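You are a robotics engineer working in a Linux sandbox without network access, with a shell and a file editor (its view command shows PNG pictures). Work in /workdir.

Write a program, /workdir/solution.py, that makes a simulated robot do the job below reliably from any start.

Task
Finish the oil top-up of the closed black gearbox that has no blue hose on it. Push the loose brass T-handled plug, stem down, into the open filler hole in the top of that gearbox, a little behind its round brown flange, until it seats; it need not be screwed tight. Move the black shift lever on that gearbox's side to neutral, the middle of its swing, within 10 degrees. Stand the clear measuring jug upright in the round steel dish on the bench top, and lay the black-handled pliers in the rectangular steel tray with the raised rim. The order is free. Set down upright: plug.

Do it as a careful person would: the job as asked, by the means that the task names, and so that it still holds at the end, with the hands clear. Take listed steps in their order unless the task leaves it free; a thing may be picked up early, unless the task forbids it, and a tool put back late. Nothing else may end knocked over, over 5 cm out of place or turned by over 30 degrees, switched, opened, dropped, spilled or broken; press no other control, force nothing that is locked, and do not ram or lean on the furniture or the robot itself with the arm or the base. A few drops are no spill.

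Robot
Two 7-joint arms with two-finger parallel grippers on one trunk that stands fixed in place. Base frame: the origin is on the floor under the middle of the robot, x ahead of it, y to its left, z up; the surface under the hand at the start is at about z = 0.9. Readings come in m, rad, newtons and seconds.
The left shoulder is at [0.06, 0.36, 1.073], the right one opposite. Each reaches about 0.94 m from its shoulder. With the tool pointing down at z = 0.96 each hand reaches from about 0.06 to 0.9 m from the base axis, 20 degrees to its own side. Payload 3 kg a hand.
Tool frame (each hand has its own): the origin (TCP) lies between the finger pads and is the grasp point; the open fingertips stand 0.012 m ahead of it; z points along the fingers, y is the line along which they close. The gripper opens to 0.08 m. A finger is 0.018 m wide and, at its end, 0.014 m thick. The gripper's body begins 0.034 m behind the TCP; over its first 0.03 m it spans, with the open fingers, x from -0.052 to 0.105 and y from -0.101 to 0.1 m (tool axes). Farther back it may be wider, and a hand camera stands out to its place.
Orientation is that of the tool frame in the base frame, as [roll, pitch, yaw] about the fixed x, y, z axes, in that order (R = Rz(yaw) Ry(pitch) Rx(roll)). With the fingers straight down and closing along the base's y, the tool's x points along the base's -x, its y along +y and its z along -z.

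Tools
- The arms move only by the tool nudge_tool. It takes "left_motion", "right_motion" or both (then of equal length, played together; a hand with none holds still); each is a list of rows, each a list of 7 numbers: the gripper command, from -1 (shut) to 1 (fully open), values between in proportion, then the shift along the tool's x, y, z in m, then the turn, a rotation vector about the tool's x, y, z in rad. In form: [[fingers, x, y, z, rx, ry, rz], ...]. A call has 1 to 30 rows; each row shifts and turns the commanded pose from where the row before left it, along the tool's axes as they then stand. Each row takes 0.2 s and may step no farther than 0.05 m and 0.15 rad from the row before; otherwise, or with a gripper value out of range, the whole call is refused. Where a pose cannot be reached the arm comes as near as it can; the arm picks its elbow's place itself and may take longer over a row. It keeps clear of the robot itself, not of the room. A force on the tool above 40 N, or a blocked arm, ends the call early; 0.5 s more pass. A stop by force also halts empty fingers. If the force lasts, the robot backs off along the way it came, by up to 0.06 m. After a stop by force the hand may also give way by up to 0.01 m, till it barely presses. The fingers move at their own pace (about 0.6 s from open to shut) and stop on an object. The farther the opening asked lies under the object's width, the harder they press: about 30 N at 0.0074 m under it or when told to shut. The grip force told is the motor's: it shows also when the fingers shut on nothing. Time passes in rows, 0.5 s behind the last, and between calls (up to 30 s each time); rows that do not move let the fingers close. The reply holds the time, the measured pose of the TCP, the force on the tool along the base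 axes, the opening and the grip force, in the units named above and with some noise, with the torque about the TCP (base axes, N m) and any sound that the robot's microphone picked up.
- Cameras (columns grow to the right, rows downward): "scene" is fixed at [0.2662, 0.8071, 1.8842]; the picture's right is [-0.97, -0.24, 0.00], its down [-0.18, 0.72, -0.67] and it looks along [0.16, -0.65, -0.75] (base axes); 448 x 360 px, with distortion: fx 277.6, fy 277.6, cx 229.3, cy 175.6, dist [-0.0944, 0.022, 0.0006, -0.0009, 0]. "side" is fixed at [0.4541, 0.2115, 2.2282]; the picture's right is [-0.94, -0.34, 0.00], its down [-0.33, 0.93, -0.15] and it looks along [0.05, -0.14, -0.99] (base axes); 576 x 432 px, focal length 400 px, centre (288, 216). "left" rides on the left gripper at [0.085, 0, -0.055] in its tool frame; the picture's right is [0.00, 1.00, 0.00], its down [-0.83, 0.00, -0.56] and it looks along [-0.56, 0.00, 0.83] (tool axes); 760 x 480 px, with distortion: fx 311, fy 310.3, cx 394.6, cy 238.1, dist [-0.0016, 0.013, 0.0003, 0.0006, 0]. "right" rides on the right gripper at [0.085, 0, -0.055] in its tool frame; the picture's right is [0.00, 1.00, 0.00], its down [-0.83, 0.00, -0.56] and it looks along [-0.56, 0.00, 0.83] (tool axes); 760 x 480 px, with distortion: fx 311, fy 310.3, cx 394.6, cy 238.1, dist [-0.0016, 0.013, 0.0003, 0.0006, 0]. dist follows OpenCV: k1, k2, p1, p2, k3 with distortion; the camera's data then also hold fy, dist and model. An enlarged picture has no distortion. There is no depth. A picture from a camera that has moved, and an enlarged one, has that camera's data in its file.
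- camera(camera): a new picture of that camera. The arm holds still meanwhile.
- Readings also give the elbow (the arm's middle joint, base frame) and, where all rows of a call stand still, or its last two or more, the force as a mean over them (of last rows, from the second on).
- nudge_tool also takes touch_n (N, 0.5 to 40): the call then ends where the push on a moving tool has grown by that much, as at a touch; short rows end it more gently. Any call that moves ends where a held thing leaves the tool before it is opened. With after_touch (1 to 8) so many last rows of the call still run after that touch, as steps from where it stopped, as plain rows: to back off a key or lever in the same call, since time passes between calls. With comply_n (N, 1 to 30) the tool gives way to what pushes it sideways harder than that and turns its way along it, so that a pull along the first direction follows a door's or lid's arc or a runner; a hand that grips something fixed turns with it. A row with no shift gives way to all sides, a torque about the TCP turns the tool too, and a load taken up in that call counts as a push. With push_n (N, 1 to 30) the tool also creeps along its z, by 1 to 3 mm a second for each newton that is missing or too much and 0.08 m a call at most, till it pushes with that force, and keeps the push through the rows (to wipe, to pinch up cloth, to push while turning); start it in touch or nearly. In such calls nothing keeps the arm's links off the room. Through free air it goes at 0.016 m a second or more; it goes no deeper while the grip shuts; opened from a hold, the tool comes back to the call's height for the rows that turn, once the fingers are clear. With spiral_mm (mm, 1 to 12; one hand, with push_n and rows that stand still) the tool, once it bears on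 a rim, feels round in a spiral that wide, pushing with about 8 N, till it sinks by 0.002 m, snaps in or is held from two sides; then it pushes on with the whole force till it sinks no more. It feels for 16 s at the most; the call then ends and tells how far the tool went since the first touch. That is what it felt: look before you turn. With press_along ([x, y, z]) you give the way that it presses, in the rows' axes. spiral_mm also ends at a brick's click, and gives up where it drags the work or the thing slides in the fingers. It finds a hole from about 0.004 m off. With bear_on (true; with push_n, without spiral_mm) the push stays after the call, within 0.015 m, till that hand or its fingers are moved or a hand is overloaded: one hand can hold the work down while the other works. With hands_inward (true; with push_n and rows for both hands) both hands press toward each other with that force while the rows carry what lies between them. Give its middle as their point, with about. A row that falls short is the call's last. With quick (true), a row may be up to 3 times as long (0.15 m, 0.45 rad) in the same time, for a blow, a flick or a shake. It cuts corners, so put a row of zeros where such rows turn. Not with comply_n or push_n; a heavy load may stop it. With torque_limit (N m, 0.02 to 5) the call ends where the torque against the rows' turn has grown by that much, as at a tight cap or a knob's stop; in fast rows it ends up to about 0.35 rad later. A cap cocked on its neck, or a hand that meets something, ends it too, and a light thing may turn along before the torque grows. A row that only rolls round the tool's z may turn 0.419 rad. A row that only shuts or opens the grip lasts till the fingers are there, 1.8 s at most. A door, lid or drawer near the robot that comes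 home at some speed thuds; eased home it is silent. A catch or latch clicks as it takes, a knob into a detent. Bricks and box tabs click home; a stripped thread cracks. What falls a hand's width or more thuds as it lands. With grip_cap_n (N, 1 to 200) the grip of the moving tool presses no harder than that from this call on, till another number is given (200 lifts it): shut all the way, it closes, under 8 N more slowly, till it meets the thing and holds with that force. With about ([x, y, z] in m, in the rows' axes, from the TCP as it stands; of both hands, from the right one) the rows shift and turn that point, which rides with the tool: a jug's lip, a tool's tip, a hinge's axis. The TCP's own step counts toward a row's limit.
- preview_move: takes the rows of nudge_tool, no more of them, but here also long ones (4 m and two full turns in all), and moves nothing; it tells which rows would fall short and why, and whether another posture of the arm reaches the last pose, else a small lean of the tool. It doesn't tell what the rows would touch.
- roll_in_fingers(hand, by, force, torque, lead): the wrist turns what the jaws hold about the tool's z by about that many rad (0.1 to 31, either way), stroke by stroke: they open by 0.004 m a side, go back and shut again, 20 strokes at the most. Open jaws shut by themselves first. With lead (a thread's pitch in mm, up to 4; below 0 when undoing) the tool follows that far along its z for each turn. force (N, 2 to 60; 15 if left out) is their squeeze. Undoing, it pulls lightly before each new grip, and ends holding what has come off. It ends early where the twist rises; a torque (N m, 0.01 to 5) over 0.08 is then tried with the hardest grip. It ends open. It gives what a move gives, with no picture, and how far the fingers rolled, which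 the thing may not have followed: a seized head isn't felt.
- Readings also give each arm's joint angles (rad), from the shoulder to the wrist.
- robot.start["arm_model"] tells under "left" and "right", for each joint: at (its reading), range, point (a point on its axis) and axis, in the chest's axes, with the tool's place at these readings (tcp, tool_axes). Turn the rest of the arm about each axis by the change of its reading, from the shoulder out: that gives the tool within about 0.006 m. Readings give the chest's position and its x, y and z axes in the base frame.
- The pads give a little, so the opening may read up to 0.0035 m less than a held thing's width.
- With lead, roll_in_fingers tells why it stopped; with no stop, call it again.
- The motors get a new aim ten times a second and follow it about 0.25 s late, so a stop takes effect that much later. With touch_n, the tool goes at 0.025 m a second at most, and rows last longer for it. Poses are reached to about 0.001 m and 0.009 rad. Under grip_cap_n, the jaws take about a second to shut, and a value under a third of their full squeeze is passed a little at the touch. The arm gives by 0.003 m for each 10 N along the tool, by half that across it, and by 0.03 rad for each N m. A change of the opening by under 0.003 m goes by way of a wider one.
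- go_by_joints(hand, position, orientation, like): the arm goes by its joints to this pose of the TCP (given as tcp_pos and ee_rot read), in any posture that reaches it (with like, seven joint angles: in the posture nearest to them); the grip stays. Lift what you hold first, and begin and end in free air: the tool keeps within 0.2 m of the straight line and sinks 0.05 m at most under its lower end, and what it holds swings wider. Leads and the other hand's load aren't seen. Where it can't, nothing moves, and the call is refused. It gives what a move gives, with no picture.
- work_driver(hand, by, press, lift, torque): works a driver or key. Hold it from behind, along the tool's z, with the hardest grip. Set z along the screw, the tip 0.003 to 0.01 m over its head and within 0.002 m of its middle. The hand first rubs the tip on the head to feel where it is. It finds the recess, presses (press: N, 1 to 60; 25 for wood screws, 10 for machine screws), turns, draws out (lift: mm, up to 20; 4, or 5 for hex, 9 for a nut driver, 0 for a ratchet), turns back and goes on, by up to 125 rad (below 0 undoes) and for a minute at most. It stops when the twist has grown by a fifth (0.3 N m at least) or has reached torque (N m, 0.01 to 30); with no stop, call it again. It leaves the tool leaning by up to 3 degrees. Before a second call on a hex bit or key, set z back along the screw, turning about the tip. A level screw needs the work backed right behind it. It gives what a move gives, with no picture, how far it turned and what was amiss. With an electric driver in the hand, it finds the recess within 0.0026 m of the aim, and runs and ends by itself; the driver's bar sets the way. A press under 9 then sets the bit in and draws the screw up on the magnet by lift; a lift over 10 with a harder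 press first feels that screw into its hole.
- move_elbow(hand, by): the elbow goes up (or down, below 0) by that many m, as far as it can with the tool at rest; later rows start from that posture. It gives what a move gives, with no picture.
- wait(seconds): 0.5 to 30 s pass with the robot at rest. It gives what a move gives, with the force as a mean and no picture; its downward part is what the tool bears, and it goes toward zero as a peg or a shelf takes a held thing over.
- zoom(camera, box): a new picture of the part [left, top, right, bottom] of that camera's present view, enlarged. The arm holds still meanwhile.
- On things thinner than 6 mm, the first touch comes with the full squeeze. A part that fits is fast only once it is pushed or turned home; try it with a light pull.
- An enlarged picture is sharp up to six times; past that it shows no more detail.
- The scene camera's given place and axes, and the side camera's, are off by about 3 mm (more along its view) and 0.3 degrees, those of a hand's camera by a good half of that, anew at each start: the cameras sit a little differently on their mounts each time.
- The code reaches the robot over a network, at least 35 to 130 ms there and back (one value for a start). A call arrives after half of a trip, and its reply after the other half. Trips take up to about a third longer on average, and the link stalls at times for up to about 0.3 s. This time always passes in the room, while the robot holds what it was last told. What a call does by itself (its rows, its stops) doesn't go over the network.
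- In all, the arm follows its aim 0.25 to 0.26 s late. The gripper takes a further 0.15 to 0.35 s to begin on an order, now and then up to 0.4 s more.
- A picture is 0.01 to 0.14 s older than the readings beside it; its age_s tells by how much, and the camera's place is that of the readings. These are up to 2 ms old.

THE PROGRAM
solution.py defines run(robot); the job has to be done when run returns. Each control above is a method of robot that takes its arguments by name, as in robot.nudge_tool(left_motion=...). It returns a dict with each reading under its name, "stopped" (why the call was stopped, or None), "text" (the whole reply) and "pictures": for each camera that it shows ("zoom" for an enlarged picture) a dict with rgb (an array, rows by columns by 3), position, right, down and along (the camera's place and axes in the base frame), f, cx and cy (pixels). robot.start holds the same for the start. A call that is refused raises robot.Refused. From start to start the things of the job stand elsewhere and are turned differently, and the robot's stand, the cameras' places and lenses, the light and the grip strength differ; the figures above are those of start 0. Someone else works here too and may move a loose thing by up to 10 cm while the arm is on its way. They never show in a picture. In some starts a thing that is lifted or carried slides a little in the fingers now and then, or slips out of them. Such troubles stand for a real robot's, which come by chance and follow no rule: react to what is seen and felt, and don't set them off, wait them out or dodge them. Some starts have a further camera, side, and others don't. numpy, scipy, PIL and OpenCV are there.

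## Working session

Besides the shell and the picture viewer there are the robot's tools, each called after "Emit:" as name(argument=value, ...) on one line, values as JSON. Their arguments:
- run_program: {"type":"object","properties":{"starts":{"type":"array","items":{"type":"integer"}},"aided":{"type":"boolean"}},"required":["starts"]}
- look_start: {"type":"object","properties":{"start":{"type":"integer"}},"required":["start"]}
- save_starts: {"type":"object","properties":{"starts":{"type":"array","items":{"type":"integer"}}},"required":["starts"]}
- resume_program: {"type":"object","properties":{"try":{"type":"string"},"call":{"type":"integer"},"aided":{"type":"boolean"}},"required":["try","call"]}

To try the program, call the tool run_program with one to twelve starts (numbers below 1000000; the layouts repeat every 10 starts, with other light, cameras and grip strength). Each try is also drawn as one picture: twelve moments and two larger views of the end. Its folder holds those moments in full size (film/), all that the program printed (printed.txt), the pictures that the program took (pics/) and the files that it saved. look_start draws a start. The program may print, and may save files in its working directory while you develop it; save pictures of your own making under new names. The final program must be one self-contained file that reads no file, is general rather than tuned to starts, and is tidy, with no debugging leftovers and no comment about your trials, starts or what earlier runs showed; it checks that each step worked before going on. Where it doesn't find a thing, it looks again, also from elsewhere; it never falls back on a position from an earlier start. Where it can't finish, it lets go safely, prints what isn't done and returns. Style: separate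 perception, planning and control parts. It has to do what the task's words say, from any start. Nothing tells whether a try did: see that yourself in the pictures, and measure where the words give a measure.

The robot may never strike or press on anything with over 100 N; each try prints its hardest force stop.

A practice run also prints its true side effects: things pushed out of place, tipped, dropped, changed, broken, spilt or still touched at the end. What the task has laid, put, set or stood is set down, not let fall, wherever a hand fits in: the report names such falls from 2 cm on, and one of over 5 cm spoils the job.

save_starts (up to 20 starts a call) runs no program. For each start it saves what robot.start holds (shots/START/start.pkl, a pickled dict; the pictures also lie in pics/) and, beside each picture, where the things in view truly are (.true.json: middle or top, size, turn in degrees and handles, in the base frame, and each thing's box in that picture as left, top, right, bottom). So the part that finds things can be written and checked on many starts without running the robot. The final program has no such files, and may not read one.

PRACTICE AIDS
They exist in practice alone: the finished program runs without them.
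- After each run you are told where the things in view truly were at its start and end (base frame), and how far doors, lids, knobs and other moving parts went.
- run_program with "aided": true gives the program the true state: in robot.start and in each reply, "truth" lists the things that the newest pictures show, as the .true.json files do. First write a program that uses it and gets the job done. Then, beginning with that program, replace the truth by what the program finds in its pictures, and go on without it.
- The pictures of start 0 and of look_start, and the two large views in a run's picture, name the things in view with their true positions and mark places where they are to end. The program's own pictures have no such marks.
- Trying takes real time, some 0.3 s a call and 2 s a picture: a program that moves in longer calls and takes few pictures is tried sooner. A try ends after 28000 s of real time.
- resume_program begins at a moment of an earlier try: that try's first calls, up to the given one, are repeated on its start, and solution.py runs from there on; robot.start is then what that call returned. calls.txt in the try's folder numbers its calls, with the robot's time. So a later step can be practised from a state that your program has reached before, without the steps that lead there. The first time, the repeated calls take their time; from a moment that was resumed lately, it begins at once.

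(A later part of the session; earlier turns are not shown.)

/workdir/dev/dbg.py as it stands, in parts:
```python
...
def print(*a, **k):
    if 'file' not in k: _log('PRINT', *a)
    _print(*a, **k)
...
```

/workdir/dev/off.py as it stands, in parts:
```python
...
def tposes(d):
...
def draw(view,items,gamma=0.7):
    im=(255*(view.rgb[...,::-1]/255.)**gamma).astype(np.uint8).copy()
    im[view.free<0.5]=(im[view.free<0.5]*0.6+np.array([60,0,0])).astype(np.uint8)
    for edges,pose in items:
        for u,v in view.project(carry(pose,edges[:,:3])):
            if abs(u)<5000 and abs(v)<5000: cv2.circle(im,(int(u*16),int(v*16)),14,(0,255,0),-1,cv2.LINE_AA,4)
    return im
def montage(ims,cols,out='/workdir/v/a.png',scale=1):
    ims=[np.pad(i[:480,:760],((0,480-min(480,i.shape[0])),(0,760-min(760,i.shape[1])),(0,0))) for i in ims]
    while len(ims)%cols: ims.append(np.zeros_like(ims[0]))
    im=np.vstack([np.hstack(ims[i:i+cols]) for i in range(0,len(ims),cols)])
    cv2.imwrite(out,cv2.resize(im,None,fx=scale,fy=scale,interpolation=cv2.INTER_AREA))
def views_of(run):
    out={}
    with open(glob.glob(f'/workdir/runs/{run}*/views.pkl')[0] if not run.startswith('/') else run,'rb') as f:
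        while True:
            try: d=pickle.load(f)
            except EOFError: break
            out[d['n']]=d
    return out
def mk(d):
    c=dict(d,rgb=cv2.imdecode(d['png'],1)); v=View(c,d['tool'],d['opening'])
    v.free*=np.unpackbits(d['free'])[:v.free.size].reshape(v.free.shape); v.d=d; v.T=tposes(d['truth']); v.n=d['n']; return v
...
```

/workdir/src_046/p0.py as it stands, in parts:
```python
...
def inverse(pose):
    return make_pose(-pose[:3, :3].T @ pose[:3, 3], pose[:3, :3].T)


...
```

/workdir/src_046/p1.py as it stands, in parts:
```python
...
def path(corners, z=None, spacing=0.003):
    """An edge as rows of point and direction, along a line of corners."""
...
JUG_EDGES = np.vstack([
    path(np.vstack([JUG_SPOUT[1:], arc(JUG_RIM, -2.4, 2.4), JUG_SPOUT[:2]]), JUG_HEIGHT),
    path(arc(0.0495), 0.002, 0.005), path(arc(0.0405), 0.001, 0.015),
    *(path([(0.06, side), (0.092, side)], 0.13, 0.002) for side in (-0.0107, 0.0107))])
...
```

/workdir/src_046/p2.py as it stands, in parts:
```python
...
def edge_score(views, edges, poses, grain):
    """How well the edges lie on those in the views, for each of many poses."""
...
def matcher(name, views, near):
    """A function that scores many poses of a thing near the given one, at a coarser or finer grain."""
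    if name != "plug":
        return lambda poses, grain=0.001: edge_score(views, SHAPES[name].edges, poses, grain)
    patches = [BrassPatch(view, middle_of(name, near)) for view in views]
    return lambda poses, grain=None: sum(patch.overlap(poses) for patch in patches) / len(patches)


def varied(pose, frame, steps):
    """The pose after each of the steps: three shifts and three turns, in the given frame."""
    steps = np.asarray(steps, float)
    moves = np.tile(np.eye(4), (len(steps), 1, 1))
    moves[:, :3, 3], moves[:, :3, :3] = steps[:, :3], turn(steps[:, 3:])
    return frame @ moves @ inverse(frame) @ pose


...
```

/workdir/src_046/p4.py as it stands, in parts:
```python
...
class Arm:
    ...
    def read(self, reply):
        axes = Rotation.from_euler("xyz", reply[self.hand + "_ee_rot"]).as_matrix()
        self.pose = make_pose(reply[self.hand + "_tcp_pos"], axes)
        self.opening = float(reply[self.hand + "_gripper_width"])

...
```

```bash
cd /workdir && sed -n 300,560p src/p4.py; cat dev/dbg.py dev/sl1.py dev/tofro.py dev/off.py
```

```text
        for _ in range(ATTEMPTS):
            for planner in planners:
                plan = self.choose(name, planner)
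                if plan is not None:
                    break
            else:
                self.miss(name, "no way to take the {}")
            arm, tool = self.arms[plan.hand], grip_pose(self.world, name, plan.grip)
            try:
                arrived = self.come_down(arm, name, plan.grip)
            except Setback:
                self.failed_grips.append(tool)
                raise
            if arrived:
                self.close_on(arm, name, plan)
                return planner
        raise Setback(f"the fingers do not get round the {name}")

    def take_for_goal(self, name):
        """Take a thing by a grip that leads to its goal; if need be, first stand it up or bring it within reach."""
        for _ in range(ATTEMPTS):
            aside = partial(plans_to_put_aside, home=self.homes.get(name, self.world[name]))
            remedies = {"plug": {plans_to_stand: self.stand_plug_up, aside: self.put_aside},
                        "jug": {plans_to_draw_out: self.draw_out}}.get(name, {})
            planner = self.take(name, plans_to_goal, *remedies)
            if planner is plans_to_goal:
                return
            remedies[planner]()
        raise Setback(f"the {name} does not come to stand within reach")

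    def lift(self):
        arm = self.load.arm
        arm.move(backed(arm.aim, self.load.hover), 0.012)
        self.check_hold()

    def check_hold(self):
        arm, name, plan = self.load[:3]
        self.last_seen[name] = arm.pose @ self.held
        if arm.opening < plan.grip.narrowest:
            self.load = None
            raise Setback(f"the {name} slipped out of the fingers")

    # ---- putting down

    def goal_tool(self):
        """The tool's pose at which the held thing is at its goal."""
        arm, name, plan = self.load[:3]
        grip = plan.grip._replace(tool=inverse(self.held))
        plans = goal_plans(self.world, name, arm.hand, grip, arm.aim, goals_for(name, self.world))
        for tool in (plan.goal @ grip.tool for plan in plans[:8]):
            if arm.can_follow([raised(tool, self.load.hover), tool]):
                return tool
        raise Setback(f"the {DESTINATIONS[name]} is out of reach with the {name} held this way")

    def set_down(self, tool):
        """Carry the held thing to about this pose of the tool, and lower it till it touches."""
        arm = self.load.arm
        self.travel(arm, raised(tool, self.load.hover), list(DESTINATIONS.values()))
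        arm.feel_down(tool)
        self.release()

    def release(self):
        """Open the fingers, draw them back and look where the thing has come to rest. Give that view."""
        arm, name, plan = self.load[:3]
        tool, self.world[name], self.load = arm.aim, arm.pose @ self.held, None
        arm.set_fingers(plan.grip.opening)
        arm.move(backed(tool, LOW_STOP[name]), 0.012)
        arm.move(high_stop(self.world, arm.hand, tool, arm.opening, [name]))
        view = arm.look_at(name, self.world[name], 0.04)
        with suppress(Setback):
            self.follow(name, view, 0.04)
        self.need(name)
        return view

    def leave_at_goal(self):
        name = self.load.name
        view = self.release()
        if name != "plug":
            self.follow(DESTINATIONS[name], view, 0.03)
        if not is_done(name, self.world):
            raise Setback(f"the {name} did not stay at the goal")

    def let_go(self):
        """After a setback: put a held thing back where it was taken, or else straight down, and free the hands."""
        with suppress(Setback):
            if self.load:
                self.check_hold()
                self.failed_grips.append(self.load.origin)
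                self.set_down(self.load.origin)
        if self.load:
            arm = self.load.arm
            with suppress(Setback):
                arm.move(raised(arm.aim, BENCH - arm.aim[2, 3]), 0.005, touch_n=3)
            with suppress(Setback):
                self.release()
        for arm in self.arms.values():
            if arm.aim[2, 3] < LOOKOUTS[0][0][2] - 0.1 or not arm.asked_opening:
                with suppress(Setback):
                    arm.set_fingers(max(arm.asked_opening, arm.opening + 0.015, 0.025))
                    arm.move(backed(arm.aim, 0.045), 0.005, touch_n=8)

    # ---- the steps

    def shift_lever(self):
        """Close the fingers on the lever from both sides, which swings it upright into neutral."""
        self.need("gearbox")
        arm = self.work_with("right")
        arm.asked_opening = 0.07
        for _ in range(ATTEMPTS):
            gearbox = self.world["gearbox"]
            self.travel(arm, gearbox @ tool_down(LEVER_SHAFT + [0, -0.05, 0.1], math.pi / 2))
            lever, angle = lever_pose(arm.look(carry(gearbox, LEVER_SHAFT + UP * 0.015), 0.045), gearbox)
            if lever.score < SHAPES["lever"].least_score:
                self.miss("gearbox")
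            if abs(angle) < math.radians(5):
                return
            shaft = make_pose(lever.pose[:3, 3], gearbox[:3, :3])
            tool = shaft @ tool_down([0, -0.002, 0.029], math.pi / 2)
            arm.move(raised(tool, 0.035), 0.02)
            arm.trim(raised(tool, 0.03))
            if not arm.move(tool, 0.005, touch_n=5):
                for opening in (0.04, 0.025, 0.0):
                    arm.set_fingers(opening, 15)
                arm.set_fingers(0.07)
            arm.move(raised(arm.aim, 0.05), 0.02)
        raise Setback("the shift lever does not go to neutral")

    def hover_over(self, vessel):
        """Carry the held thing to above its vessel, following that if it has moved. Give the tool's goal."""
        arm, hover = self.load.arm, self.load.hover
        tool = self.goal_tool()
        for _ in range(ATTEMPTS):
            self.travel(arm, raised(tool, hover))
            self.follow(vessel, arm.look())
            planned, tool = tool, self.goal_tool()
            distance, angle = gap(planned, tool)
            if distance < 0.015 and angle < 0.1:
                arm.trim(raised(tool, hover), 0.003)
                return tool
        raise Setback(f"no steady sight of the {vessel}")

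    def move_into(self, name):
        """Stand the jug in the dish, or lay the pliers in the tray."""
        vessel = DESTINATIONS[name]
        self.need(vessel, name)
        self.take_for_goal(name)
        arm = self.load.arm
        self.lift()
        tool = self.hover_over(vessel)
        touched = arm.feel_down(tool)
        self.check_hold()
        if not touched or arm.pose[2, 3] > tool[2, 3] + REST_SLACK[name]:
            self.lift()
            raise Setback(f"the {name} did not come to rest in the {vessel}")
        self.leave_at_goal()

    def draw_out(self):
        """Slide the held jug, barely lifted, to the planned place or till it meets something, and leave it there."""
        arm, name, plan, origin = self.load[:4]
        goal = shifted(origin, (plan.goal - self.world[name])[:3, 3] * [1, 1, 0])
        if any(arm.move(pose, 0.005, touch_n=5) for pose in (raised(origin, 0.002), raised(goal, 0.002), goal)):
            self.failed_grips.append(origin)
        self.release()

    def put_aside(self):
        self.lift()
        self.set_down(self.load.plan.goal @ self.load.plan.grip.tool)

    def stand_plug_up(self):
        """Lift the plug, held lightly by the ends of its bar, so that it swings stem down, and stand it there."""
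        arm = self.load.arm
        arm.move(raised(arm.aim, 0.036), 0.004)
        arm.stay(4, grip_cap_n=1)
        self.check_hold()
        lying = arm.pose @ self.held
        hanging = hanging_pose(arm.look_at("plug", lying, 0.02), lying)
        arm.move(raised(arm.aim, -0.03), 0.003, touch_n=1.5)
        foot = -BAR_HEIGHT * hanging[:3, 2]
        arm.move(shifted(arm.aim, [foot[0], foot[1], -0.001]), 0.002)
        bar = carry(arm.pose @ self.held, UP * BAR_HEIGHT)
        self.held = inverse(arm.pose) @ standing(*bar[:2], yaw_of(lying))
        self.release()

    def find_filler(self, arm):
        """Measure the filler hole from two heights, by the camera that also sees the held plug."""
        views = []
        for height in (HOVER["plug"], 0.03):
            self.travel(arm, raised(self.goal_tool(), height), ["gearbox"] if views else [])
            views.append(arm.look_at("filler", self.world["gearbox"]))
            self.check_hold()
            if not self.note("gearbox", [filler_pose(views, self.world["gearbox"])]):
                self.miss("gearbox")

    def is_fast(self, arm):
        """Try the held plug with a light pull. If it holds, press it home once more."""
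        arm.press(push_n=1)
        fast = arm.move(raised(arm.aim, 0.005), 0.001, touch_n=4)
        if fast:
            arm.press(push_n=12)
            arm.press(push_n=1)
        self.check_hold()
        return fast

    def push_in(self, arm):
        """Push the held plug down into the hole; if it rests on the ring, feel round for the hole."""
        self.held = plug_in_hand(arm.look_at("plug", arm.pose @ self.held, 0.005), arm.pose, self.held)
        seated = self.goal_tool()
        self.travel(arm, raised(seated, 0.025), ["gearbox"])
        if not arm.move(raised(seated, 0.012), 0.005, touch_n=4):
            arm.trim(raised(seated, 0.01), 0.0007)
        for feeling in ({}, {"spiral_mm": 4}):
            if arm.move(raised(seated, -0.01), 0.002, touch_n=4):
                arm.press(push_n=12, **feeling)
                if self.is_fast(arm):
                    return
        raise Setback("the plug did not go into the filler hole")

    def seat_plug(self):
        self.need("gearbox", "plug")
        self.take_for_goal("plug")
        arm = self.load.arm
        if not (is_done("plug", self.world) and self.is_fast(arm)):
            self.lift()
            self.find_filler(arm)
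            self.push_in(arm)
        self.leave_at_goal()

    def attempt(self, thing, step):
        """Carry out a step, beginning again after each setback. Tell whether it is done."""
        for _ in range(ATTEMPTS):
            try:
                step()
                return True
            except Setback as setback:
                print(f"{thing}: {setback}")
                self.let_go()
                self.world.pop(thing, None)
        return False


def run(robot):
    job = Job(robot)
    steps = {
        "gearbox": (job.shift_lever, "the shift lever is not in neutral"),
        "jug": (partial(job.move_into, "jug"), "the jug does not stand in the dish"),
        "pliers": (partial(job.move_into, "pliers"), "the pliers do not lie in the tray"),
        "plug": (job.seat_plug, "the plug is not seated in the filler hole"),
    }
    done = {thing: job.attempt(thing, step) for thing, (step, _) in steps.items()}
    for thing in ("jug", "pliers"):
        with suppress(Setback):
            if done[thing] and not job.has_stayed(thing):
                done[thing] = job.attempt(thing, steps[thing][0])
    for arm in job.arms.values():
        with suppress(Setback):
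            job.go_to_lookout(arm)
    for thing, (_, complaint) in steps.items():
        if not done[thing]:
            print("Not done:", complaint)

# ======== debug tail
import time as _time, pickle as _pickle, traceback as _tb
np.set_printoptions(precision=4, suppress=True, linewidth=200)
_T = {}; _S = {'t': 0, 'n': 0}; _V = []
def _log(*a):
    with open('log.txt', 'a') as f: print(f"[{_S['n']:3d} {_S['t']:5.1f}]", *a, file=f)
def _tposes(d):
    o = {}
    if 'bolted shift lever' in d: p = d['bolted shift lever']['pivot']; o['gearbox'] = o['filler'] = standing(p[0] + .006, p[1] + .1005, 0)
    if 'centre' in d.get('bolted gearbox', {}): p = d['bolted gearbox']['centre']; o['gearbox'] = o['filler'] = standing(p[0] - .069, p[1] + .0165, 0)
    if 'measuring jug' in d: t = d['measuring jug']; a = np.radians(t['yaw']); o['jug'] = standing(t['centre'][0] - .0145 * np.cos(a), t['centre'][1] - .0145 * np.sin(a), a, t['foot_top_z'][0])
    if 'top' in d.get('parts dish', {}): o['dish'] = standing(*d['parts dish']['top'][:2], 0)
    if 'top' in d.get('drying tray', {}): t = d['drying tray']; o['tray'] = standing(*t['top'][:2], np.radians(t['yaw']))
    if 'circlip pliers' in d: t = d['circlip pliers']; o['pliers'] = standing(*t['centre'][:2], np.radians(t['yaw']), t['foot_top_z'][0] + .002) @ inverse(standing(.572, .369, -np.pi / 2)) @ standing(0.5585, 0.378, np.radians(83.6))
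    if 'oil filler plug' in d: t = d['oil filler plug']; o['plug'] = standing(*t['centre'][:2], np.radians(t['yaw']), t['foot_top_z'][0])
    return o
def _ps(name, P):
    s = f"{name} ({P[0,3]:.4f},{P[1,3]:.4f},{P[2,3]:.4f}) y{np.degrees(yaw_of(P)):.0f} t{np.degrees(tilt_of(P)):.0f}"
    T = _tposes(_T).get(name)
    if T is not None: s += f" err{np.round(1e3*(P[:3,3]-T[:3,3]),1)} {np.degrees(wrap(yaw_of(P)-yaw_of(T), np.pi if name in('tray','plug') else 2*np.pi)):.0f}"
    return s
class _Robot:
    def __init__(s, r):
        s._r = r; s.Refused = r.Refused; s.start = dict(r.start)
        if 'left_tcp_pos' not in s.start or 'left' not in s.start.get('pictures', {}) or 'right' not in s.start['pictures']:
            s.start = dict(r.wait(seconds=0.5)); s.start['pictures'] = {h: r.camera(camera=h)['pictures'][h] for h in SIDES}
        s._note(s.start)
    def _note(s, r):
        for x in r.get('truth') or []: _T.setdefault(x['name'], {}).update(x)
        _S['t'] = r.get('t', _S['t'])
    def __getattr__(s, k):
        f = getattr(s._r, k)
        def g(**a):
            r = f(**a); _S['n'] += 1; s._note(r)
            if k == 'nudge_tool':
                h = 'left' if 'left_motion' in a else 'right'; o = {x: y for x, y in a.items() if 'motion' not in x}
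                hs = [l for l in r['text'].split('\n') if 'heard' in l or 'short' in l or 'felt' in l or 'spiral' in l]
                _log('   mv', h[0], len(a[h + '_motion']), o or '', np.array(r[h + '_tcp_pos']), 'w', r[h + '_gripper_width'], 'j7', r[h + '_joint angles'][6], ('STOP ' + (r['stopped'][:110] if 'as was asked' not in r['stopped'] else 'touch')) if r['stopped'] else '', str(hs)[:250] if hs else '')
            if k == 'preview_move' and r['text'] != 'every row is in reach': _log('preview', r['text'][:400].replace('\n', ' | '))
            return r
        return g
def _wrapf(name, after):
    f = globals()[name]
    def g(*a, **k):
        t = _time.process_time(); r = f(*a, **k); after(r, _time.process_time() - t, *a, **k); return r
    globals()[name] = g
_look = Arm.look
def _lk(s, *a):
    v = _look(s, *a); v.n = _S['n']
    ok, j = cv2.imencode('.png', v.rgb)
    with open('views.pkl', 'ab') as f: _pickle.dump(dict(n=v.n, hand=s.hand, png=j, f=v.f, cx=v.middle[0], cy=v.middle[1], position=v.eye, right=v.axes[0], down=v.axes[1], along=v.axes[2], tool=s.pose, opening=s.opening, free=np.packbits(v.free > .5), truth=_pickle.loads(_pickle.dumps(_T)), world=dict(_S['job'].world), held=_S['job'].held), f)
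    return v
Arm.look = _lk
_ji = Job.__init__
def _init(s, r): _S['job'] = s; _ji(s, r)
Job.__init__ = _init
_S['deep'] = 0
_sg = sightings
def sightings(name, views, *a):
    _S['deep'] += 1; t = _time.process_time(); r = _sg(name, views, *a); _S['deep'] -= 1
    _log('sight', len(views), [round(x.score, 2) for x in r[:5]], _ps(name, r[0].pose) if r else name, f'{_time.process_time()-t:.1f}s'); return r
_wrapf('fit', lambda r, t, name, views, *a, **k: _S['deep'] or _log('  fit', [v.n for v in views], f'{r.score:.2f}', _ps(name, r.pose)))
_wrapf('lever_pose', lambda r, t, *a: _log('lever', f'{r[0].score:.2f}', round(np.degrees(r[1]), 1), 'true', _T.get('bolted shift lever', {}).get('now')))
_wrapf('plug_in_hand', lambda r, t, v, tool, held: _log('held', 'same' if gap(r, held)[1] < 1e-6 else 'SLID', _ps('plug', tool @ r), np.round(1e3 * held[:3, 3], 1), '->', np.round(1e3 * r[:3, 3], 1), 'true tilt', _T.get('oil filler plug', {}).get('tilt')))
_wrapf('hanging_pose', lambda r, t, *a: _log('hanging', _ps('plug', r)))
for _n in ('plans_to_goal', 'plans_to_stand', 'plans_to_put_aside', 'plans_to_draw_out'): _wrapf(_n, lambda r, t, w, name, *a, _n=_n, **k: (a and a[0] is not _S['job'].failed_grips) or _log(_n, name, len(r), [(p.hand[0], round(float(p.cost), 2), int(np.degrees(heading(p.hand, w[name] @ p.grip.tool)[0]))) for p in r[:4]], f'{t:.1f}s'))
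_print = print
def print(*a, **k):
    if 'file' not in k: _log('PRINT', *a)
    _print(*a, **k)
_run = run
def run(robot):
    try: _run(_Robot(robot))
    except Exception: _log(_tb.format_exc()); _print(_tb.format_exc()[-600:])
_pi = Job.is_fast
def _probe(s, arm):
    P = arm.pose @ s.held; r = _pi(s, arm); _log('CAL', r, arm.hand, _ps('plug', P), 'vs hole', np.round(1e3 * (P[:3, 3] - s.world['gearbox'][:3, 3] - UP * HOLE_FLOOR), 1)); return r
Job.is_fast = _probe
exec(open('dev/off.py').read())
def slide_of(view, tool, held):
    poses = varied(tool @ held, tool, [(x, 0, z, tip, 0, 0) for x in (-0.003, 0, 0.003) for tip in (-0.03, 0, 0.03) for z in np.arange(-0.004, 0.045, 0.002)])
    sc = matcher("jug", [view], tool @ held)(poses, 0.002)
    P = poses[np.argmax(sc)]
    return ((inverse(tool) @ P) - held)[2, 3], sc.max(), sc.reshape(9, -1).max(axis=0)
R=[]
for s in (115,126,147,133,167):
    for n,d in views_of(f'053_start{s}').items():
        if d['opening']>0.006 or d['held'] is None: continue
        v=mk(d); t=time.time(); z,sc,prof=slide_of(v,d['tool'],d['held']); t=time.time()-t
        true=(d['tool']@d['held'])[2,3]-np.mean(d['truth']['measuring jug']['foot_top_z'])+0.0725
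        R.append((s,n,true*1e3,z*1e3,sc,prof[:7].max(),prof[8:].max(),t))
R=np.array(R); np.set_printoptions(precision=2)
for name,m in (('held',R[:,2]<8),('slid',R[:,2]>=8)):
    r=R[m]; print(name,len(r),'true',r[:,2].min(),r[:,2].max(),'est',r[:,3].min(),r[:,3].max(),'score',r[:,4].min(),r[:,4].max(),'margin',np.sort(r[:,5]-r[:,6])[[0,1,2,-3,-2,-1]],'t',r[:,7].mean())
# dev: carry the jug to and fro as in the job, and record how each slip ends
_C = dict(legs=120, up=0.028, deeper=0.006)
_fg = firm_grips
def firm_grips(name):
    return [g._replace(tool=backed(g.tool, -_C['deeper'])) if name == 'jug' else g for g in _fg(name)]
LOW_STOP['jug'] = 0.051
def run(robot):
    try:
        R = _Robot(robot); job = Job(R); legs = 0; out = []
        job.search = lambda names: None
        for k in range(5):
            job.world.update({k: v for k, v in _tposes(_T).items() if k != 'filler'}); job.failed_grips.clear()
            try:
                job.take('jug', lambda w, n, f: whole_plans(w, n, [o for o in grip_options(w, n, firm_grips(n), f) if o[1] == 'right'], goals_for(n, w))); a = job.load.arm
                a.move(raised(a.aim, _C['up']), 0.012); g = job.world['gearbox'][:2, 3]
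                A = shifted(a.aim, [*(g + [-0.23, -0.17] - (a.aim @ job.held)[:2, 3]), 0]); B = shifted(A, [0.0, -0.1, 0]); msg = 'end'
                while legs < _C['legs']:
                    legs += 1; a.move(A if legs % 2 else B, 0.015, 0.1); job.check_hold()
                    if legs % 2 == 0:
                        a.look(); t = _T['measuring jug']; _log('leg', legs, t['foot_top_z'], t['tilt'], a.opening)
                        if t['foot_top_z'][0] < 0.908: msg = 'down'; break
            except Setback as e: msg = str(e)[:30]
            at = (a.pose @ job.held)[:3, 3]; w = a.opening; a.look(); t = dict(_T['measuring jug'])
            job.load = None; a.set_fingers(0.05); a.move(backed(a.aim, 0.09)); a.look(); u = _T['measuring jug']
            out.append(f"{msg} leg {legs} w {w} foot {t['foot_top_z'][0]} tilt {t['tilt']} then off {1e3 * np.linalg.norm(_tposes(_T)['jug'][:2, 3] - at[:2]):.0f} tilt {u['tilt']}")
            if u['tilt'] > 10 or msg == 'end': break
    except Exception: _log(_tb.format_exc()); _print(_tb.format_exc()[-300:])
    print('RES', '; '.join(out))
import sys,json,glob,pickle,time,cv2,numpy as np
np.set_printoptions(precision=4,suppress=True,linewidth=170)
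def load_src(parts=('p0','p1','p2','p3','p4')):
    g={}
    exec(compile(''.join(open(f'/workdir/src/{p}.py').read() for p in parts),'sol','exec'),g); return g
G=load_src(); globals().update({k:v for k,v in G.items() if not k.startswith('__')})
def tool_of(c):
    r,d,a=[np.array(c[k]) for k in('right','down','along')]
    y=r; z=-0.563*d+0.8264*a; x=-0.8264*d-0.563*a
    return make_pose(np.array(c['position'])-0.085*x+0.055*z,np.column_stack([x,y,z]))
def vw(c,w=0.08): return View(c,tool_of(c),w)
def png(path,w=0.08):
    c=json.load(open(path[:-4]+'.json')); c['rgb']=cv2.imread(path)[...,::-1]; return vw(c,w)
def tdict(lists):
    d={}
    for t in lists:
        for x in t: d.setdefault(x['name'],{}).update(x)
    return d
def shot_truth(s):
    L=[]
    for f in glob.glob(f'/workdir/shots/{s}/pics/*.true.json'):
        t=json.load(open(f)); L.append(t if isinstance(t,list) else t.get('things',t))
    return tdict(L)
def tposes(d):
    o={}
    if 'bolted shift lever' in d: p=d['bolted shift lever']['pivot']; o['gearbox']=standing(p[0]+.006,p[1]+.1005,0)
    if 'centre' in d.get('bolted gearbox', {}): p = d['bolted gearbox']['centre']; o['gearbox'] = standing(p[0] - .069, p[1] + .0165, 0)
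    if 'measuring jug' in d: t=d['measuring jug']; a=np.radians(t['yaw']); o['jug']=standing(t['centre'][0]-.0145*np.cos(a),t['centre'][1]-.0145*np.sin(a),a,t['foot_top_z'][0])
    if 'parts dish' in d and 'top' in d['parts dish']: o['dish']=standing(*d['parts dish']['top'][:2],0)
    if 'drying tray' in d and 'top' in d['drying tray']: t=d['drying tray']; o['tray']=standing(*t['top'][:2],np.radians(t['yaw']))
    if 'circlip pliers' in d: t=d['circlip pliers']; o['pliers']=standing(*t['centre'][:2],np.radians(t['yaw']),t['foot_top_z'][0]+.002)@inverse(standing(.572,.369,-np.pi/2))@standing(0.5585,0.378,np.radians(83.6))
    if 'oil filler plug' in d: t=d['oil filler plug']; o['plug']=standing(*t['centre'][:2],np.radians(t['yaw']),t['foot_top_z'][0])
    return o
def draw(view,items,gamma=0.7):
    im=(255*(view.rgb[...,::-1]/255.)**gamma).astype(np.uint8).copy()
    im[view.free<0.5]=(im[view.free<0.5]*0.6+np.array([60,0,0])).astype(np.uint8)
    for edges,pose in items:
        for u,v in view.project(carry(pose,edges[:,:3])):
            if abs(u)<5000 and abs(v)<5000: cv2.circle(im,(int(u*16),int(v*16)),14,(0,255,0),-1,cv2.LINE_AA,4)
    return im
def montage(ims,cols,out='/workdir/v/a.png',scale=1):
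    ims=[np.pad(i[:480,:760],((0,480-min(480,i.shape[0])),(0,760-min(760,i.shape[1])),(0,0))) for i in ims]
    while len(ims)%cols: ims.append(np.zeros_like(ims[0]))
    im=np.vstack([np.hstack(ims[i:i+cols]) for i in range(0,len(ims),cols)])
    cv2.imwrite(out,cv2.resize(im,None,fx=scale,fy=scale,interpolation=cv2.INTER_AREA))
def views_of(run):
    out={}
    with open(glob.glob(f'/workdir/runs/{run}*/views.pkl')[0] if not run.startswith('/') else run,'rb') as f:
        while True:
            try: d=pickle.load(f)
            except EOFError: break
            out[d['n']]=d
    return out
def mk(d):
    c=dict(d,rgb=cv2.imdecode(d['png'],1)); v=View(c,d['tool'],d['opening'])
    v.free*=np.unpackbits(d['free'])[:v.free.size].reshape(v.free.shape); v.d=d; v.T=tposes(d['truth']); v.n=d['n']; return v
def draw_plug(v,P,gamma=0.7,crop=0.035):
    im=(255*(v.rgb[...,::-1]/255.)**gamma).astype(np.uint8).copy()
    m=carry(P,PLUG_MIDDLE); c=v.project(m); s=240/(crop*v.f/v.depth(m))
    A=np.array([[s,0,380-s*c[0]],[0,s,240-s*c[1]]]); im=cv2.warpAffine(im,A,(760,480),flags=cv2.INTER_CUBIC)
    for part in G['PLUG_PARTS']:
        px=(v.project(carry(P,part))-c)*s+[380,240]
        cv2.polylines(im,[cv2.convexHull((px*16).astype(np.int32))],True,(0,255,0),1,cv2.LINE_AA,4)
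    cv2.putText(im,str(getattr(v,'n','')),(140,20),0,0.7,(0,255,255),2)
    return im
def fit_views(run,name):
    L=[l for l in open(glob.glob(f'/workdir/runs/{run}*/log.txt')[0]) if ' fit [' in l and f' {name} ' in l]
    return sorted({int(l.split('fit [')[1].split(']')[0].split(',')[-1]) for l in L})
```

```bash
cd /workdir && cat > dev/sl2.py <<'E'
exec(open('dev/off.py').read())
def slide_of(view, tool, held):
    poses = varied(tool @ held, tool, [(x, 0, z, tip, 0, 0) for x in (-0.003, 0, 0.003) for tip in (-0.03, 0, 0.03) for z in np.arange(-0.004, 0.045, 0.002)])
    sc = matcher("jug", [view], tool @ held)(poses, 0.002)
    P = poses[np.argmax(sc)]
    return ((inverse(tool) @ P) - held)[2, 3], sc.max(), P
ims=[]
for s in (115,126,147,133,167):
    for n,d in views_of(f'053_start{s}').items():
        if d['opening']>0.006 or d['held'] is None: continue
        t=d['truth']['measuring jug']
        true=(d['tool']@d['held'])[2,3]-np.mean(t['foot_top_z'])+0.0725
        if true<0.008: continue
        v=mk(d); z,sc,P=slide_of(v,d['tool'],d['held'])
        print(s,n,round(true*1e3,1),round(z*1e3,1),round(sc,2),t['tilt'],t['foot_top_z'],d['opening'])
        if z<0.012: ims.append(draw(v,[(JUG_EDGES,P)]))
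montage(ims,2)
E
python dev/sl2.py
```

```text
115 14 28.7 28.5 0.48 1 [0.899, 1.047] 0.0026
115 15 28.7 28.5 0.48 1 [0.899, 1.047] 0.0026
115 49 29.0 28.0 0.56 1 [0.9, 1.047] 0.0025
115 50 29.5 28.0 0.55 1 [0.9, 1.046] 0.0025
126 34 28.6 28.0 0.45 1 [0.9, 1.046] 0.0026
126 35 28.6 28.0 0.44 1 [0.9, 1.046] 0.0026
126 73 27.6 26.0 0.45 0 [0.9, 1.046] 0.003
126 74 27.6 26.0 0.44 0 [0.9, 1.046] 0.003
147 26 25.0 30.5 0.39 1 [0.9, 1.047] 0.0023
147 27 25.0 30.5 0.4 1 [0.9, 1.047] 0.0023
147 52 27.8 26.0 0.47 1 [0.898, 1.049] 0.0024
147 53 27.8 26.0 0.47 2 [0.898, 1.049] 0.0024
147 93 28.6 26.0 0.51 1 [0.899, 1.047] 0.0027
147 94 28.6 26.0 0.5 1 [0.899, 1.047] 0.0027
147 110 27.1 36.5 0.48 1 [0.9, 1.046] 0.0028
147 111 27.1 36.5 0.49 1 [0.9, 1.046] 0.0028
147 136 29.0 26.6 0.5 1 [0.899, 1.047] 0.0042
147 137 28.5 26.6 0.5 1 [0.899, 1.048] 0.0042
133 17 29.2 29.4 0.65 0 [0.9, 1.046] 0.0022
133 18 29.2 29.4 0.64 0 [0.9, 1.046] 0.0022
133 40 28.8 27.3 0.65 0 [0.9, 1.045] 0.0024
133 41 28.3 27.3 0.64 0 [0.9, 1.046] 0.0024
133 69 27.9 27.5 0.64 0 [0.9, 1.046] 0.0026
133 70 27.9 27.5 0.64 0 [0.9, 1.046] 0.0026
133 86 29.6 27.4 0.74 0 [0.9, 1.045] 0.0027
133 87 29.6 27.4 0.74 0 [0.9, 1.045] 0.0027
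133 124 27.5 28.0 0.71 0 [0.9, 1.046] 0.0026
133 125 27.5 28.0 0.72 0 [0.9, 1.046] 0.0026
167 23 27.3 24.0 0.49 1 [0.9, 1.048] 0.0027
167 24 27.3 24.0 0.49 1 [0.9, 1.048] 0.0027
167 43 29.3 31.4 0.37 1 [0.899, 1.046] 0.0025
167 44 29.3 31.4 0.37 1 [0.899, 1.046] 0.0025
167 62 23.4 5.4 0.37 4 [0.898, 1.055] 0.0028
167 63 23.4 5.4 0.37 4 [0.898, 1.055] 0.0028
167 151 27.7 26.0 0.42 1 [0.9, 1.046] 0.0028
167 152 27.7 26.0 0.42 1 [0.9, 1.046] 0.0028
167 206 27.8 34.0 0.52 1 [0.9, 1.047] 0.0027
167 207 27.8 34.0 0.52 1 [0.9, 1.047] 0.0027
```

View /workdir/v/a.png

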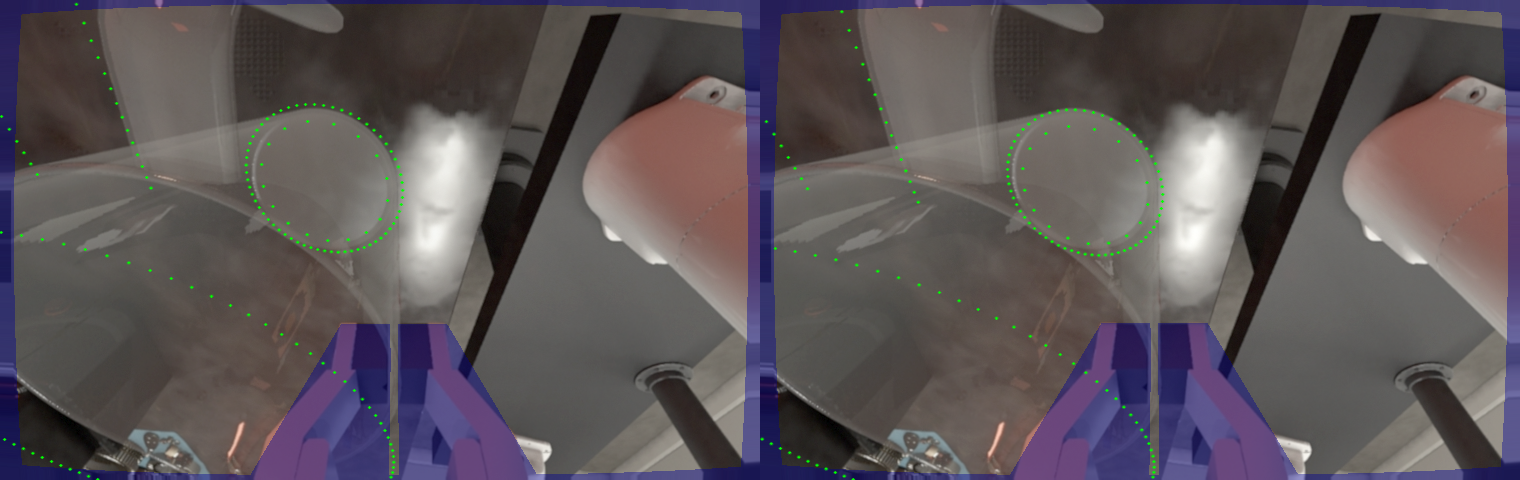

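```bash
cd /workdir && cat > dev/sl3.py <<'E'
exec(open('dev/off.py').read())
def slide_of(view, tool, held):
    poses = varied(tool @ held, tool, [(0, 0, z, tip, swing, 0) for z in np.arange(-0.004, 0.045, 0.002) for tip in (-0.03, 0, 0.03) for swing in np.arange(-0.12, 0.121, 0.03)])
    sc = matcher("jug", [view], tool @ held)(poses, 0.002)
    P = poses[np.argmax(sc)]
    return ((inverse(tool) @ P) - held)[2, 3], sc.max(), sc.reshape(25, -1).max(axis=1)
R=[]
for s in (115,126,147,133,167):
    for n,d in views_of(f'053_start{s}').items():
        if d['opening']>0.006 or d['held'] is None: continue
        v=mk(d); t=time.time(); z,sc,prof=slide_of(v,d['tool'],d['held']); t=time.time()-t
        true=(d['tool']@d['held'])[2,3]-np.mean(d['truth']['measuring jug']['foot_top_z'])+0.0725
        R.append((s,n,true*1e3,z*1e3,sc,prof[:8].max(),prof[9:].max(),t))
R=np.array(R); np.set_printoptions(precision=2)
for name,m in (('held',R[:,2]<8),('slid',R[:,2]>=8)):
    r=R[m]; print(name,len(r),'true',r[:,2].min(),r[:,2].max(),'est',r[:,3].min(),r[:,3].max(),'score',r[:,4].min(),r[:,4].max(),'margin',np.sort(r[:,5]-r[:,6])[[0,1,2,-3,-2,-1]],'t',r[:,7].mean())
E
python dev/sl3.py
```

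```text
held 189 true -0.997932684125416 2.921050431600167 est -2.15698410420051 6.349909885915883 score 0.36712973678847016 0.5721087987594561 margin [0.07 0.07 0.07 0.21 0.21 0.22] t 0.04444976963063396
slid 38 true 23.38776949620601 29.641757697240966 est 10.876209881033105 36.513511666283364 score 0.3844857771033894 0.737643122776246 margin [-0.46 -0.46 -0.4  -0.02  0.02  0.02] t 0.046266028755589536
```

```bash
cd /workdir && cat > dev/sl3.py <<'E'
exec(open('dev/off.py').read())
D=[]
for s in (115,126,147,133,167):
    for n,d in views_of(f'053_start{s}').items():
        if d['opening']>0.006 or d['held'] is None: continue
        D.append((s,n,d,mk(d)))
for label,E in (('all',JUG_EDGES),('top',JUG_EDGES[JUG_EDGES[:,2]>0.1]),('rim',JUG_EDGES[JUG_EDGES[:,2]>0.14])):
  for grain in (0.002,0.001):
    def slide_of(view, tool, held):
        poses = varied(tool @ held, tool, [(0, 0, z, tip, swing, 0) for z in np.arange(-0.004, 0.045, 0.001) for tip in (-0.03, 0, 0.03) for swing in np.arange(-0.12, 0.121, 0.03)])
        sc = edge_score([view], E, poses, grain)
        P = poses[np.argmax(sc)]
        prof=sc.reshape(49, -1).max(axis=1)
        return -0.004+0.001*np.argmax(prof), sc.max(), prof
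    R=[]
    for s,n,d,v in D:
        t=time.time(); z,sc,prof=slide_of(v,d['tool'],d['held']); t=time.time()-t
        true=(d['tool']@d['held'])[2,3]-np.mean(d['truth']['measuring jug']['foot_top_z'])+0.0725
        R.append((s,n,true*1e3,z*1e3,sc,prof[:16].max(),prof[18:].max(),t))
    R=np.array(R); np.set_printoptions(precision=2)
    for name,m in (('held',R[:,2]<8),('slid',R[:,2]>=8)):
        r=R[m]; print(label,grain,name,len(r),'est %.0f %.0f score %.2f %.2f'%(r[:,3].min(),r[:,3].max(),r[:,4].min(),r[:,4].max()),'margin',np.sort(r[:,5]-r[:,6])[[0,1,2,-3,-2,-1]],'t %.2f'%r[:,7].mean())
E
python dev/sl3.py
```

```text
all 0.002 held 189 est -3 8 score 0.38 0.57 margin [0.07 0.08 0.08 0.21 0.21 0.22] t 0.06
all 0.002 slid 38 est 5 34 score 0.39 0.74 margin [-0.46 -0.46 -0.4   0.01  0.03  0.03] t 0.06
all 0.001 held 189 est -4 11 score 0.32 0.61 margin [0.   0.02 0.02 0.22 0.22 0.24] t 0.05
all 0.001 slid 38 est 21 38 score 0.40 0.70 margin [-0.42 -0.41 -0.4  -0.05 -0.05 -0.04] t 0.05
top 0.002 held 189 est 2 44 score 0.13 0.33 margin [-0.22 -0.22 -0.22  0.03  0.04  0.08] t 0.06
top 0.002 slid 38 est 19 44 score 0.29 0.69 margin [-0.61 -0.6  -0.56 -0.17 -0.14 -0.14] t 0.06
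top 0.001 held 189 est 3 40 score 0.16 0.35 margin [-0.19 -0.18 -0.18  0.04  0.05  0.08] t 0.04
top 0.001 slid 38 est 19 44 score 0.33 0.76 margin [-0.63 -0.6  -0.59 -0.24 -0.16 -0.16] t 0.04
rim 0.002 held 189 est -1 41 score 0.17 0.37 margin [-0.23 -0.22 -0.22  0.05  0.06  0.11] t 0.02
rim 0.002 slid 38 est 21 43 score 0.33 0.85 margin [-0.74 -0.74 -0.67 -0.25 -0.25 -0.24] t 0.02
rim 0.001 held 189 est -2 37 score 0.20 0.39 margin [-0.22 -0.2  -0.2   0.08  0.09  0.11] t 0.02
rim 0.001 slid 38 est 21 42 score 0.32 0.96 margin [-0.83 -0.8  -0.73 -0.28 -0.25 -0.25] t 0.02
```

```bash
cd /workdir && ls runs | tail -8; ls runs/046_start142*; ls runs | wc -l; head -c 1500 dev/mv7.py; echo; cat dev/only_jug.py dev/slip.py; grep -h "" runs/046_start*/printed.txt | head -20
```

```text
052_start2
052_start6
052_start8
053_start115
053_start126
053_start133
053_start147
053_start167
calls.txt
film
film.png
pics
printed.txt
solution.py
182
import sys; sys.path.insert(0,'/workdir/dev')
from off import *
gb=tposes(shot_truth(3))['gearbox']
def box_edges(lo,hi):
    E=[]
    for k in range(3):
        a,b=[i for i in range(3) if i!=k]
        for u in (lo[a],hi[a]):
            for v in (lo[b],hi[b]):
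                p=np.zeros((2,3)); p[:,a]=u; p[:,b]=v; p[:,k]=(lo[k],hi[k]); E.append(path(p,spacing=0.005))
    return np.vstack(E)
D=views_of('041_start3'); ns=sorted(D)[-6:]
B=eval(sys.argv[1]) if len(sys.argv)>1 else []
ims=[]
for n in ns[1::2]+ns[0:1]:
    v=mk(D[n]); print(n,v.eye-gb[:3,3]); ims.append(draw(v,[(box_edges(*b),gb) for b in B],0.45))
montage(ims,2)

_wrapf('is_at', lambda r, t, name, view, pose: _log('is_at', r, view.n, _ps(name, pose)))
_do = Job.draw_out
def _dro(s):
    L = s.load; _log('DRAW', L.arm.hand, 'handle' if L.plan.grip.opening == .04 else 'wall', 'cost', L.plan.grip.cost, 'w', L.arm.opening, 'to', L.plan.goal[:2, 3], 'from', s.world['jug'][:2, 3]); _do(s); _log('DRAWN', _T.get('measuring jug'))
Job.draw_out = _dro
def run(robot):
    try:
        job = Job(_Robot(robot))
        print(job.attempt("jug", partial(job.move_into, "jug")))
    except Exception: _log(_tb.format_exc()); _print(_tb.format_exc()[-600:])
# dev: jug only, world from the truth; tell where the jug ends after a slip
_C = dict(squeeze=200)
_fg = firm_grips
def firm_grips(name):
    return [g._replace(squeeze=_C['squeeze']) if name == 'jug' else g for g in _fg(name)]
def run(robot):
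    try:
        R = _Robot(robot); job = Job(R)
        job.world.update({k: v for k, v in _tposes(_T).items() if k != 'filler'})
        job.search = lambda names: None
        try: job.move_into('jug'); msg = 'ok'
        except Setback as e: msg = str(e)[:60]
        a = job.arms['right']; R.wait(seconds=1.5); R.camera(camera='scene'); R.camera(camera='right'); t = _T['measuring jug']
        print('RES', msg, '| tcp', a.pose[:3, 3].round(3), 'to jug', None if job.held is None else (a.pose[:3, :3] @ job.held[:3, 3]).round(3), '| jug', t['centre'], 'tilt', t['tilt'])
    except Exception: _log(_tb.format_exc()); _print(_tb.format_exc()[-600:])
pliers: stopped in row 5 (left hand): the held thing left the tool; the commanded pose is now the measured one
jug: stopped in row 4 (right hand): the held thing left the tool; the commanded pose is now the measured one
jug: no jug where expected
jug: no jug found
jug: no jug where expected
jug: no jug where expected
jug: no jug where expected
jug: no jug found
jug: no jug found
pliers: stopped in row 9 (left hand): the held thing left the tool; the commanded pose is now the measured one
Not done: the jug does not stand in the dish
pliers: the pliers slipped out of the fingers
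plug: stopped in row 9 (right hand): the held thing left the tool; the commanded pose is now the measured one
jug: stopped in row 7 (right hand): the held thing left the tool; the commanded pose is now the measured one
jug: no jug where expected
jug: no jug where expected
jug: no jug where expected
jug: no jug where expected
jug: no jug where expected
jug: no jug where expected
```

```bash
cd /workdir && cat > dev/mv8.py <<'E'
exec(open('dev/off.py').read())
import os
for f in sorted(glob.glob('runs/*/views.pkl')):
    last={}; 
    D=views_of(os.path.abspath(f))
    prev=None
    for n,d in D.items():
        T=tposes(d['truth'])
        for k in ('dish','tray','jug'):
            if k in T:
                if k in last and np.linalg.norm(T[k][:2,3]-last[k][:2,3])>0.015 and (k!='jug' or (d['held'] is None)):
                    print(f.split('/')[1],k,'view',prev['n'],'->',n,'moved',(T[k]-last[k])[:2,3].round(3),'hand',d['hand'],prev['tool'][:3,3].round(2),'->',d['tool'][:3,3].round(2),'w',d['opening'],'at',last[k][:2,3].round(2))
                last[k]=T[k]
        prev=d
E
python dev/mv8.py | head -60
```

```text
014_start14 jug view 37 -> 40 moved [0.078 0.005] hand right [ 0.28 -0.24  1.14] -> [ 0.28 -0.24  1.07] w 0.05 at [ 0.28 -0.18]
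018_start28 jug view 38 -> 42 moved [ 0.087 -0.032] hand right [ 0.31 -0.25  1.13] -> [ 0.32 -0.25  1.07] w 0.0501 at [ 0.33 -0.19]
033_start0 tray view 152 -> 158 moved [-0.082  0.014] hand left [0.58 0.33 0.91] -> [0.38 0.43 0.97] w 0.0089 at [0.4  0.42]
033_start0 tray view 158 -> 161 moved [-0.046 -0.003] hand left [0.38 0.43 0.97] -> [0.32 0.45 0.97] w 0.0089 at [0.32 0.43]
033_start0 tray view 161 -> 168 moved [-0.21  0.  ] hand left [0.32 0.45 0.97] -> [0.58 0.33 1.04] w 0.0239 at [0.27 0.43]
033_start3 tray view 182 -> 188 moved [0.021 0.006] hand left [0.38 0.31 0.93] -> [0.39 0.21 0.97] w 0.0089 at [0.42 0.19]
035_start1 tray view 216 -> 222 moved [ 0.061 -0.02 ] hand left [0.39 0.38 0.93] -> [0.32 0.24 1.  ] w 0.0092 at [0.34 0.27]
045_start17 jug view 17 -> 19 moved [0.019 0.081] hand right [ 0.38 -0.19  1.13] -> [ 0.38 -0.18  1.07] w 0.05 at [ 0.44 -0.17]
053_start167 jug view 4 -> 6 moved [0.01  0.079] hand right [ 0.38 -0.19  1.13] -> [ 0.38 -0.19  1.07] w 0.0499 at [ 0.44 -0.17]
```

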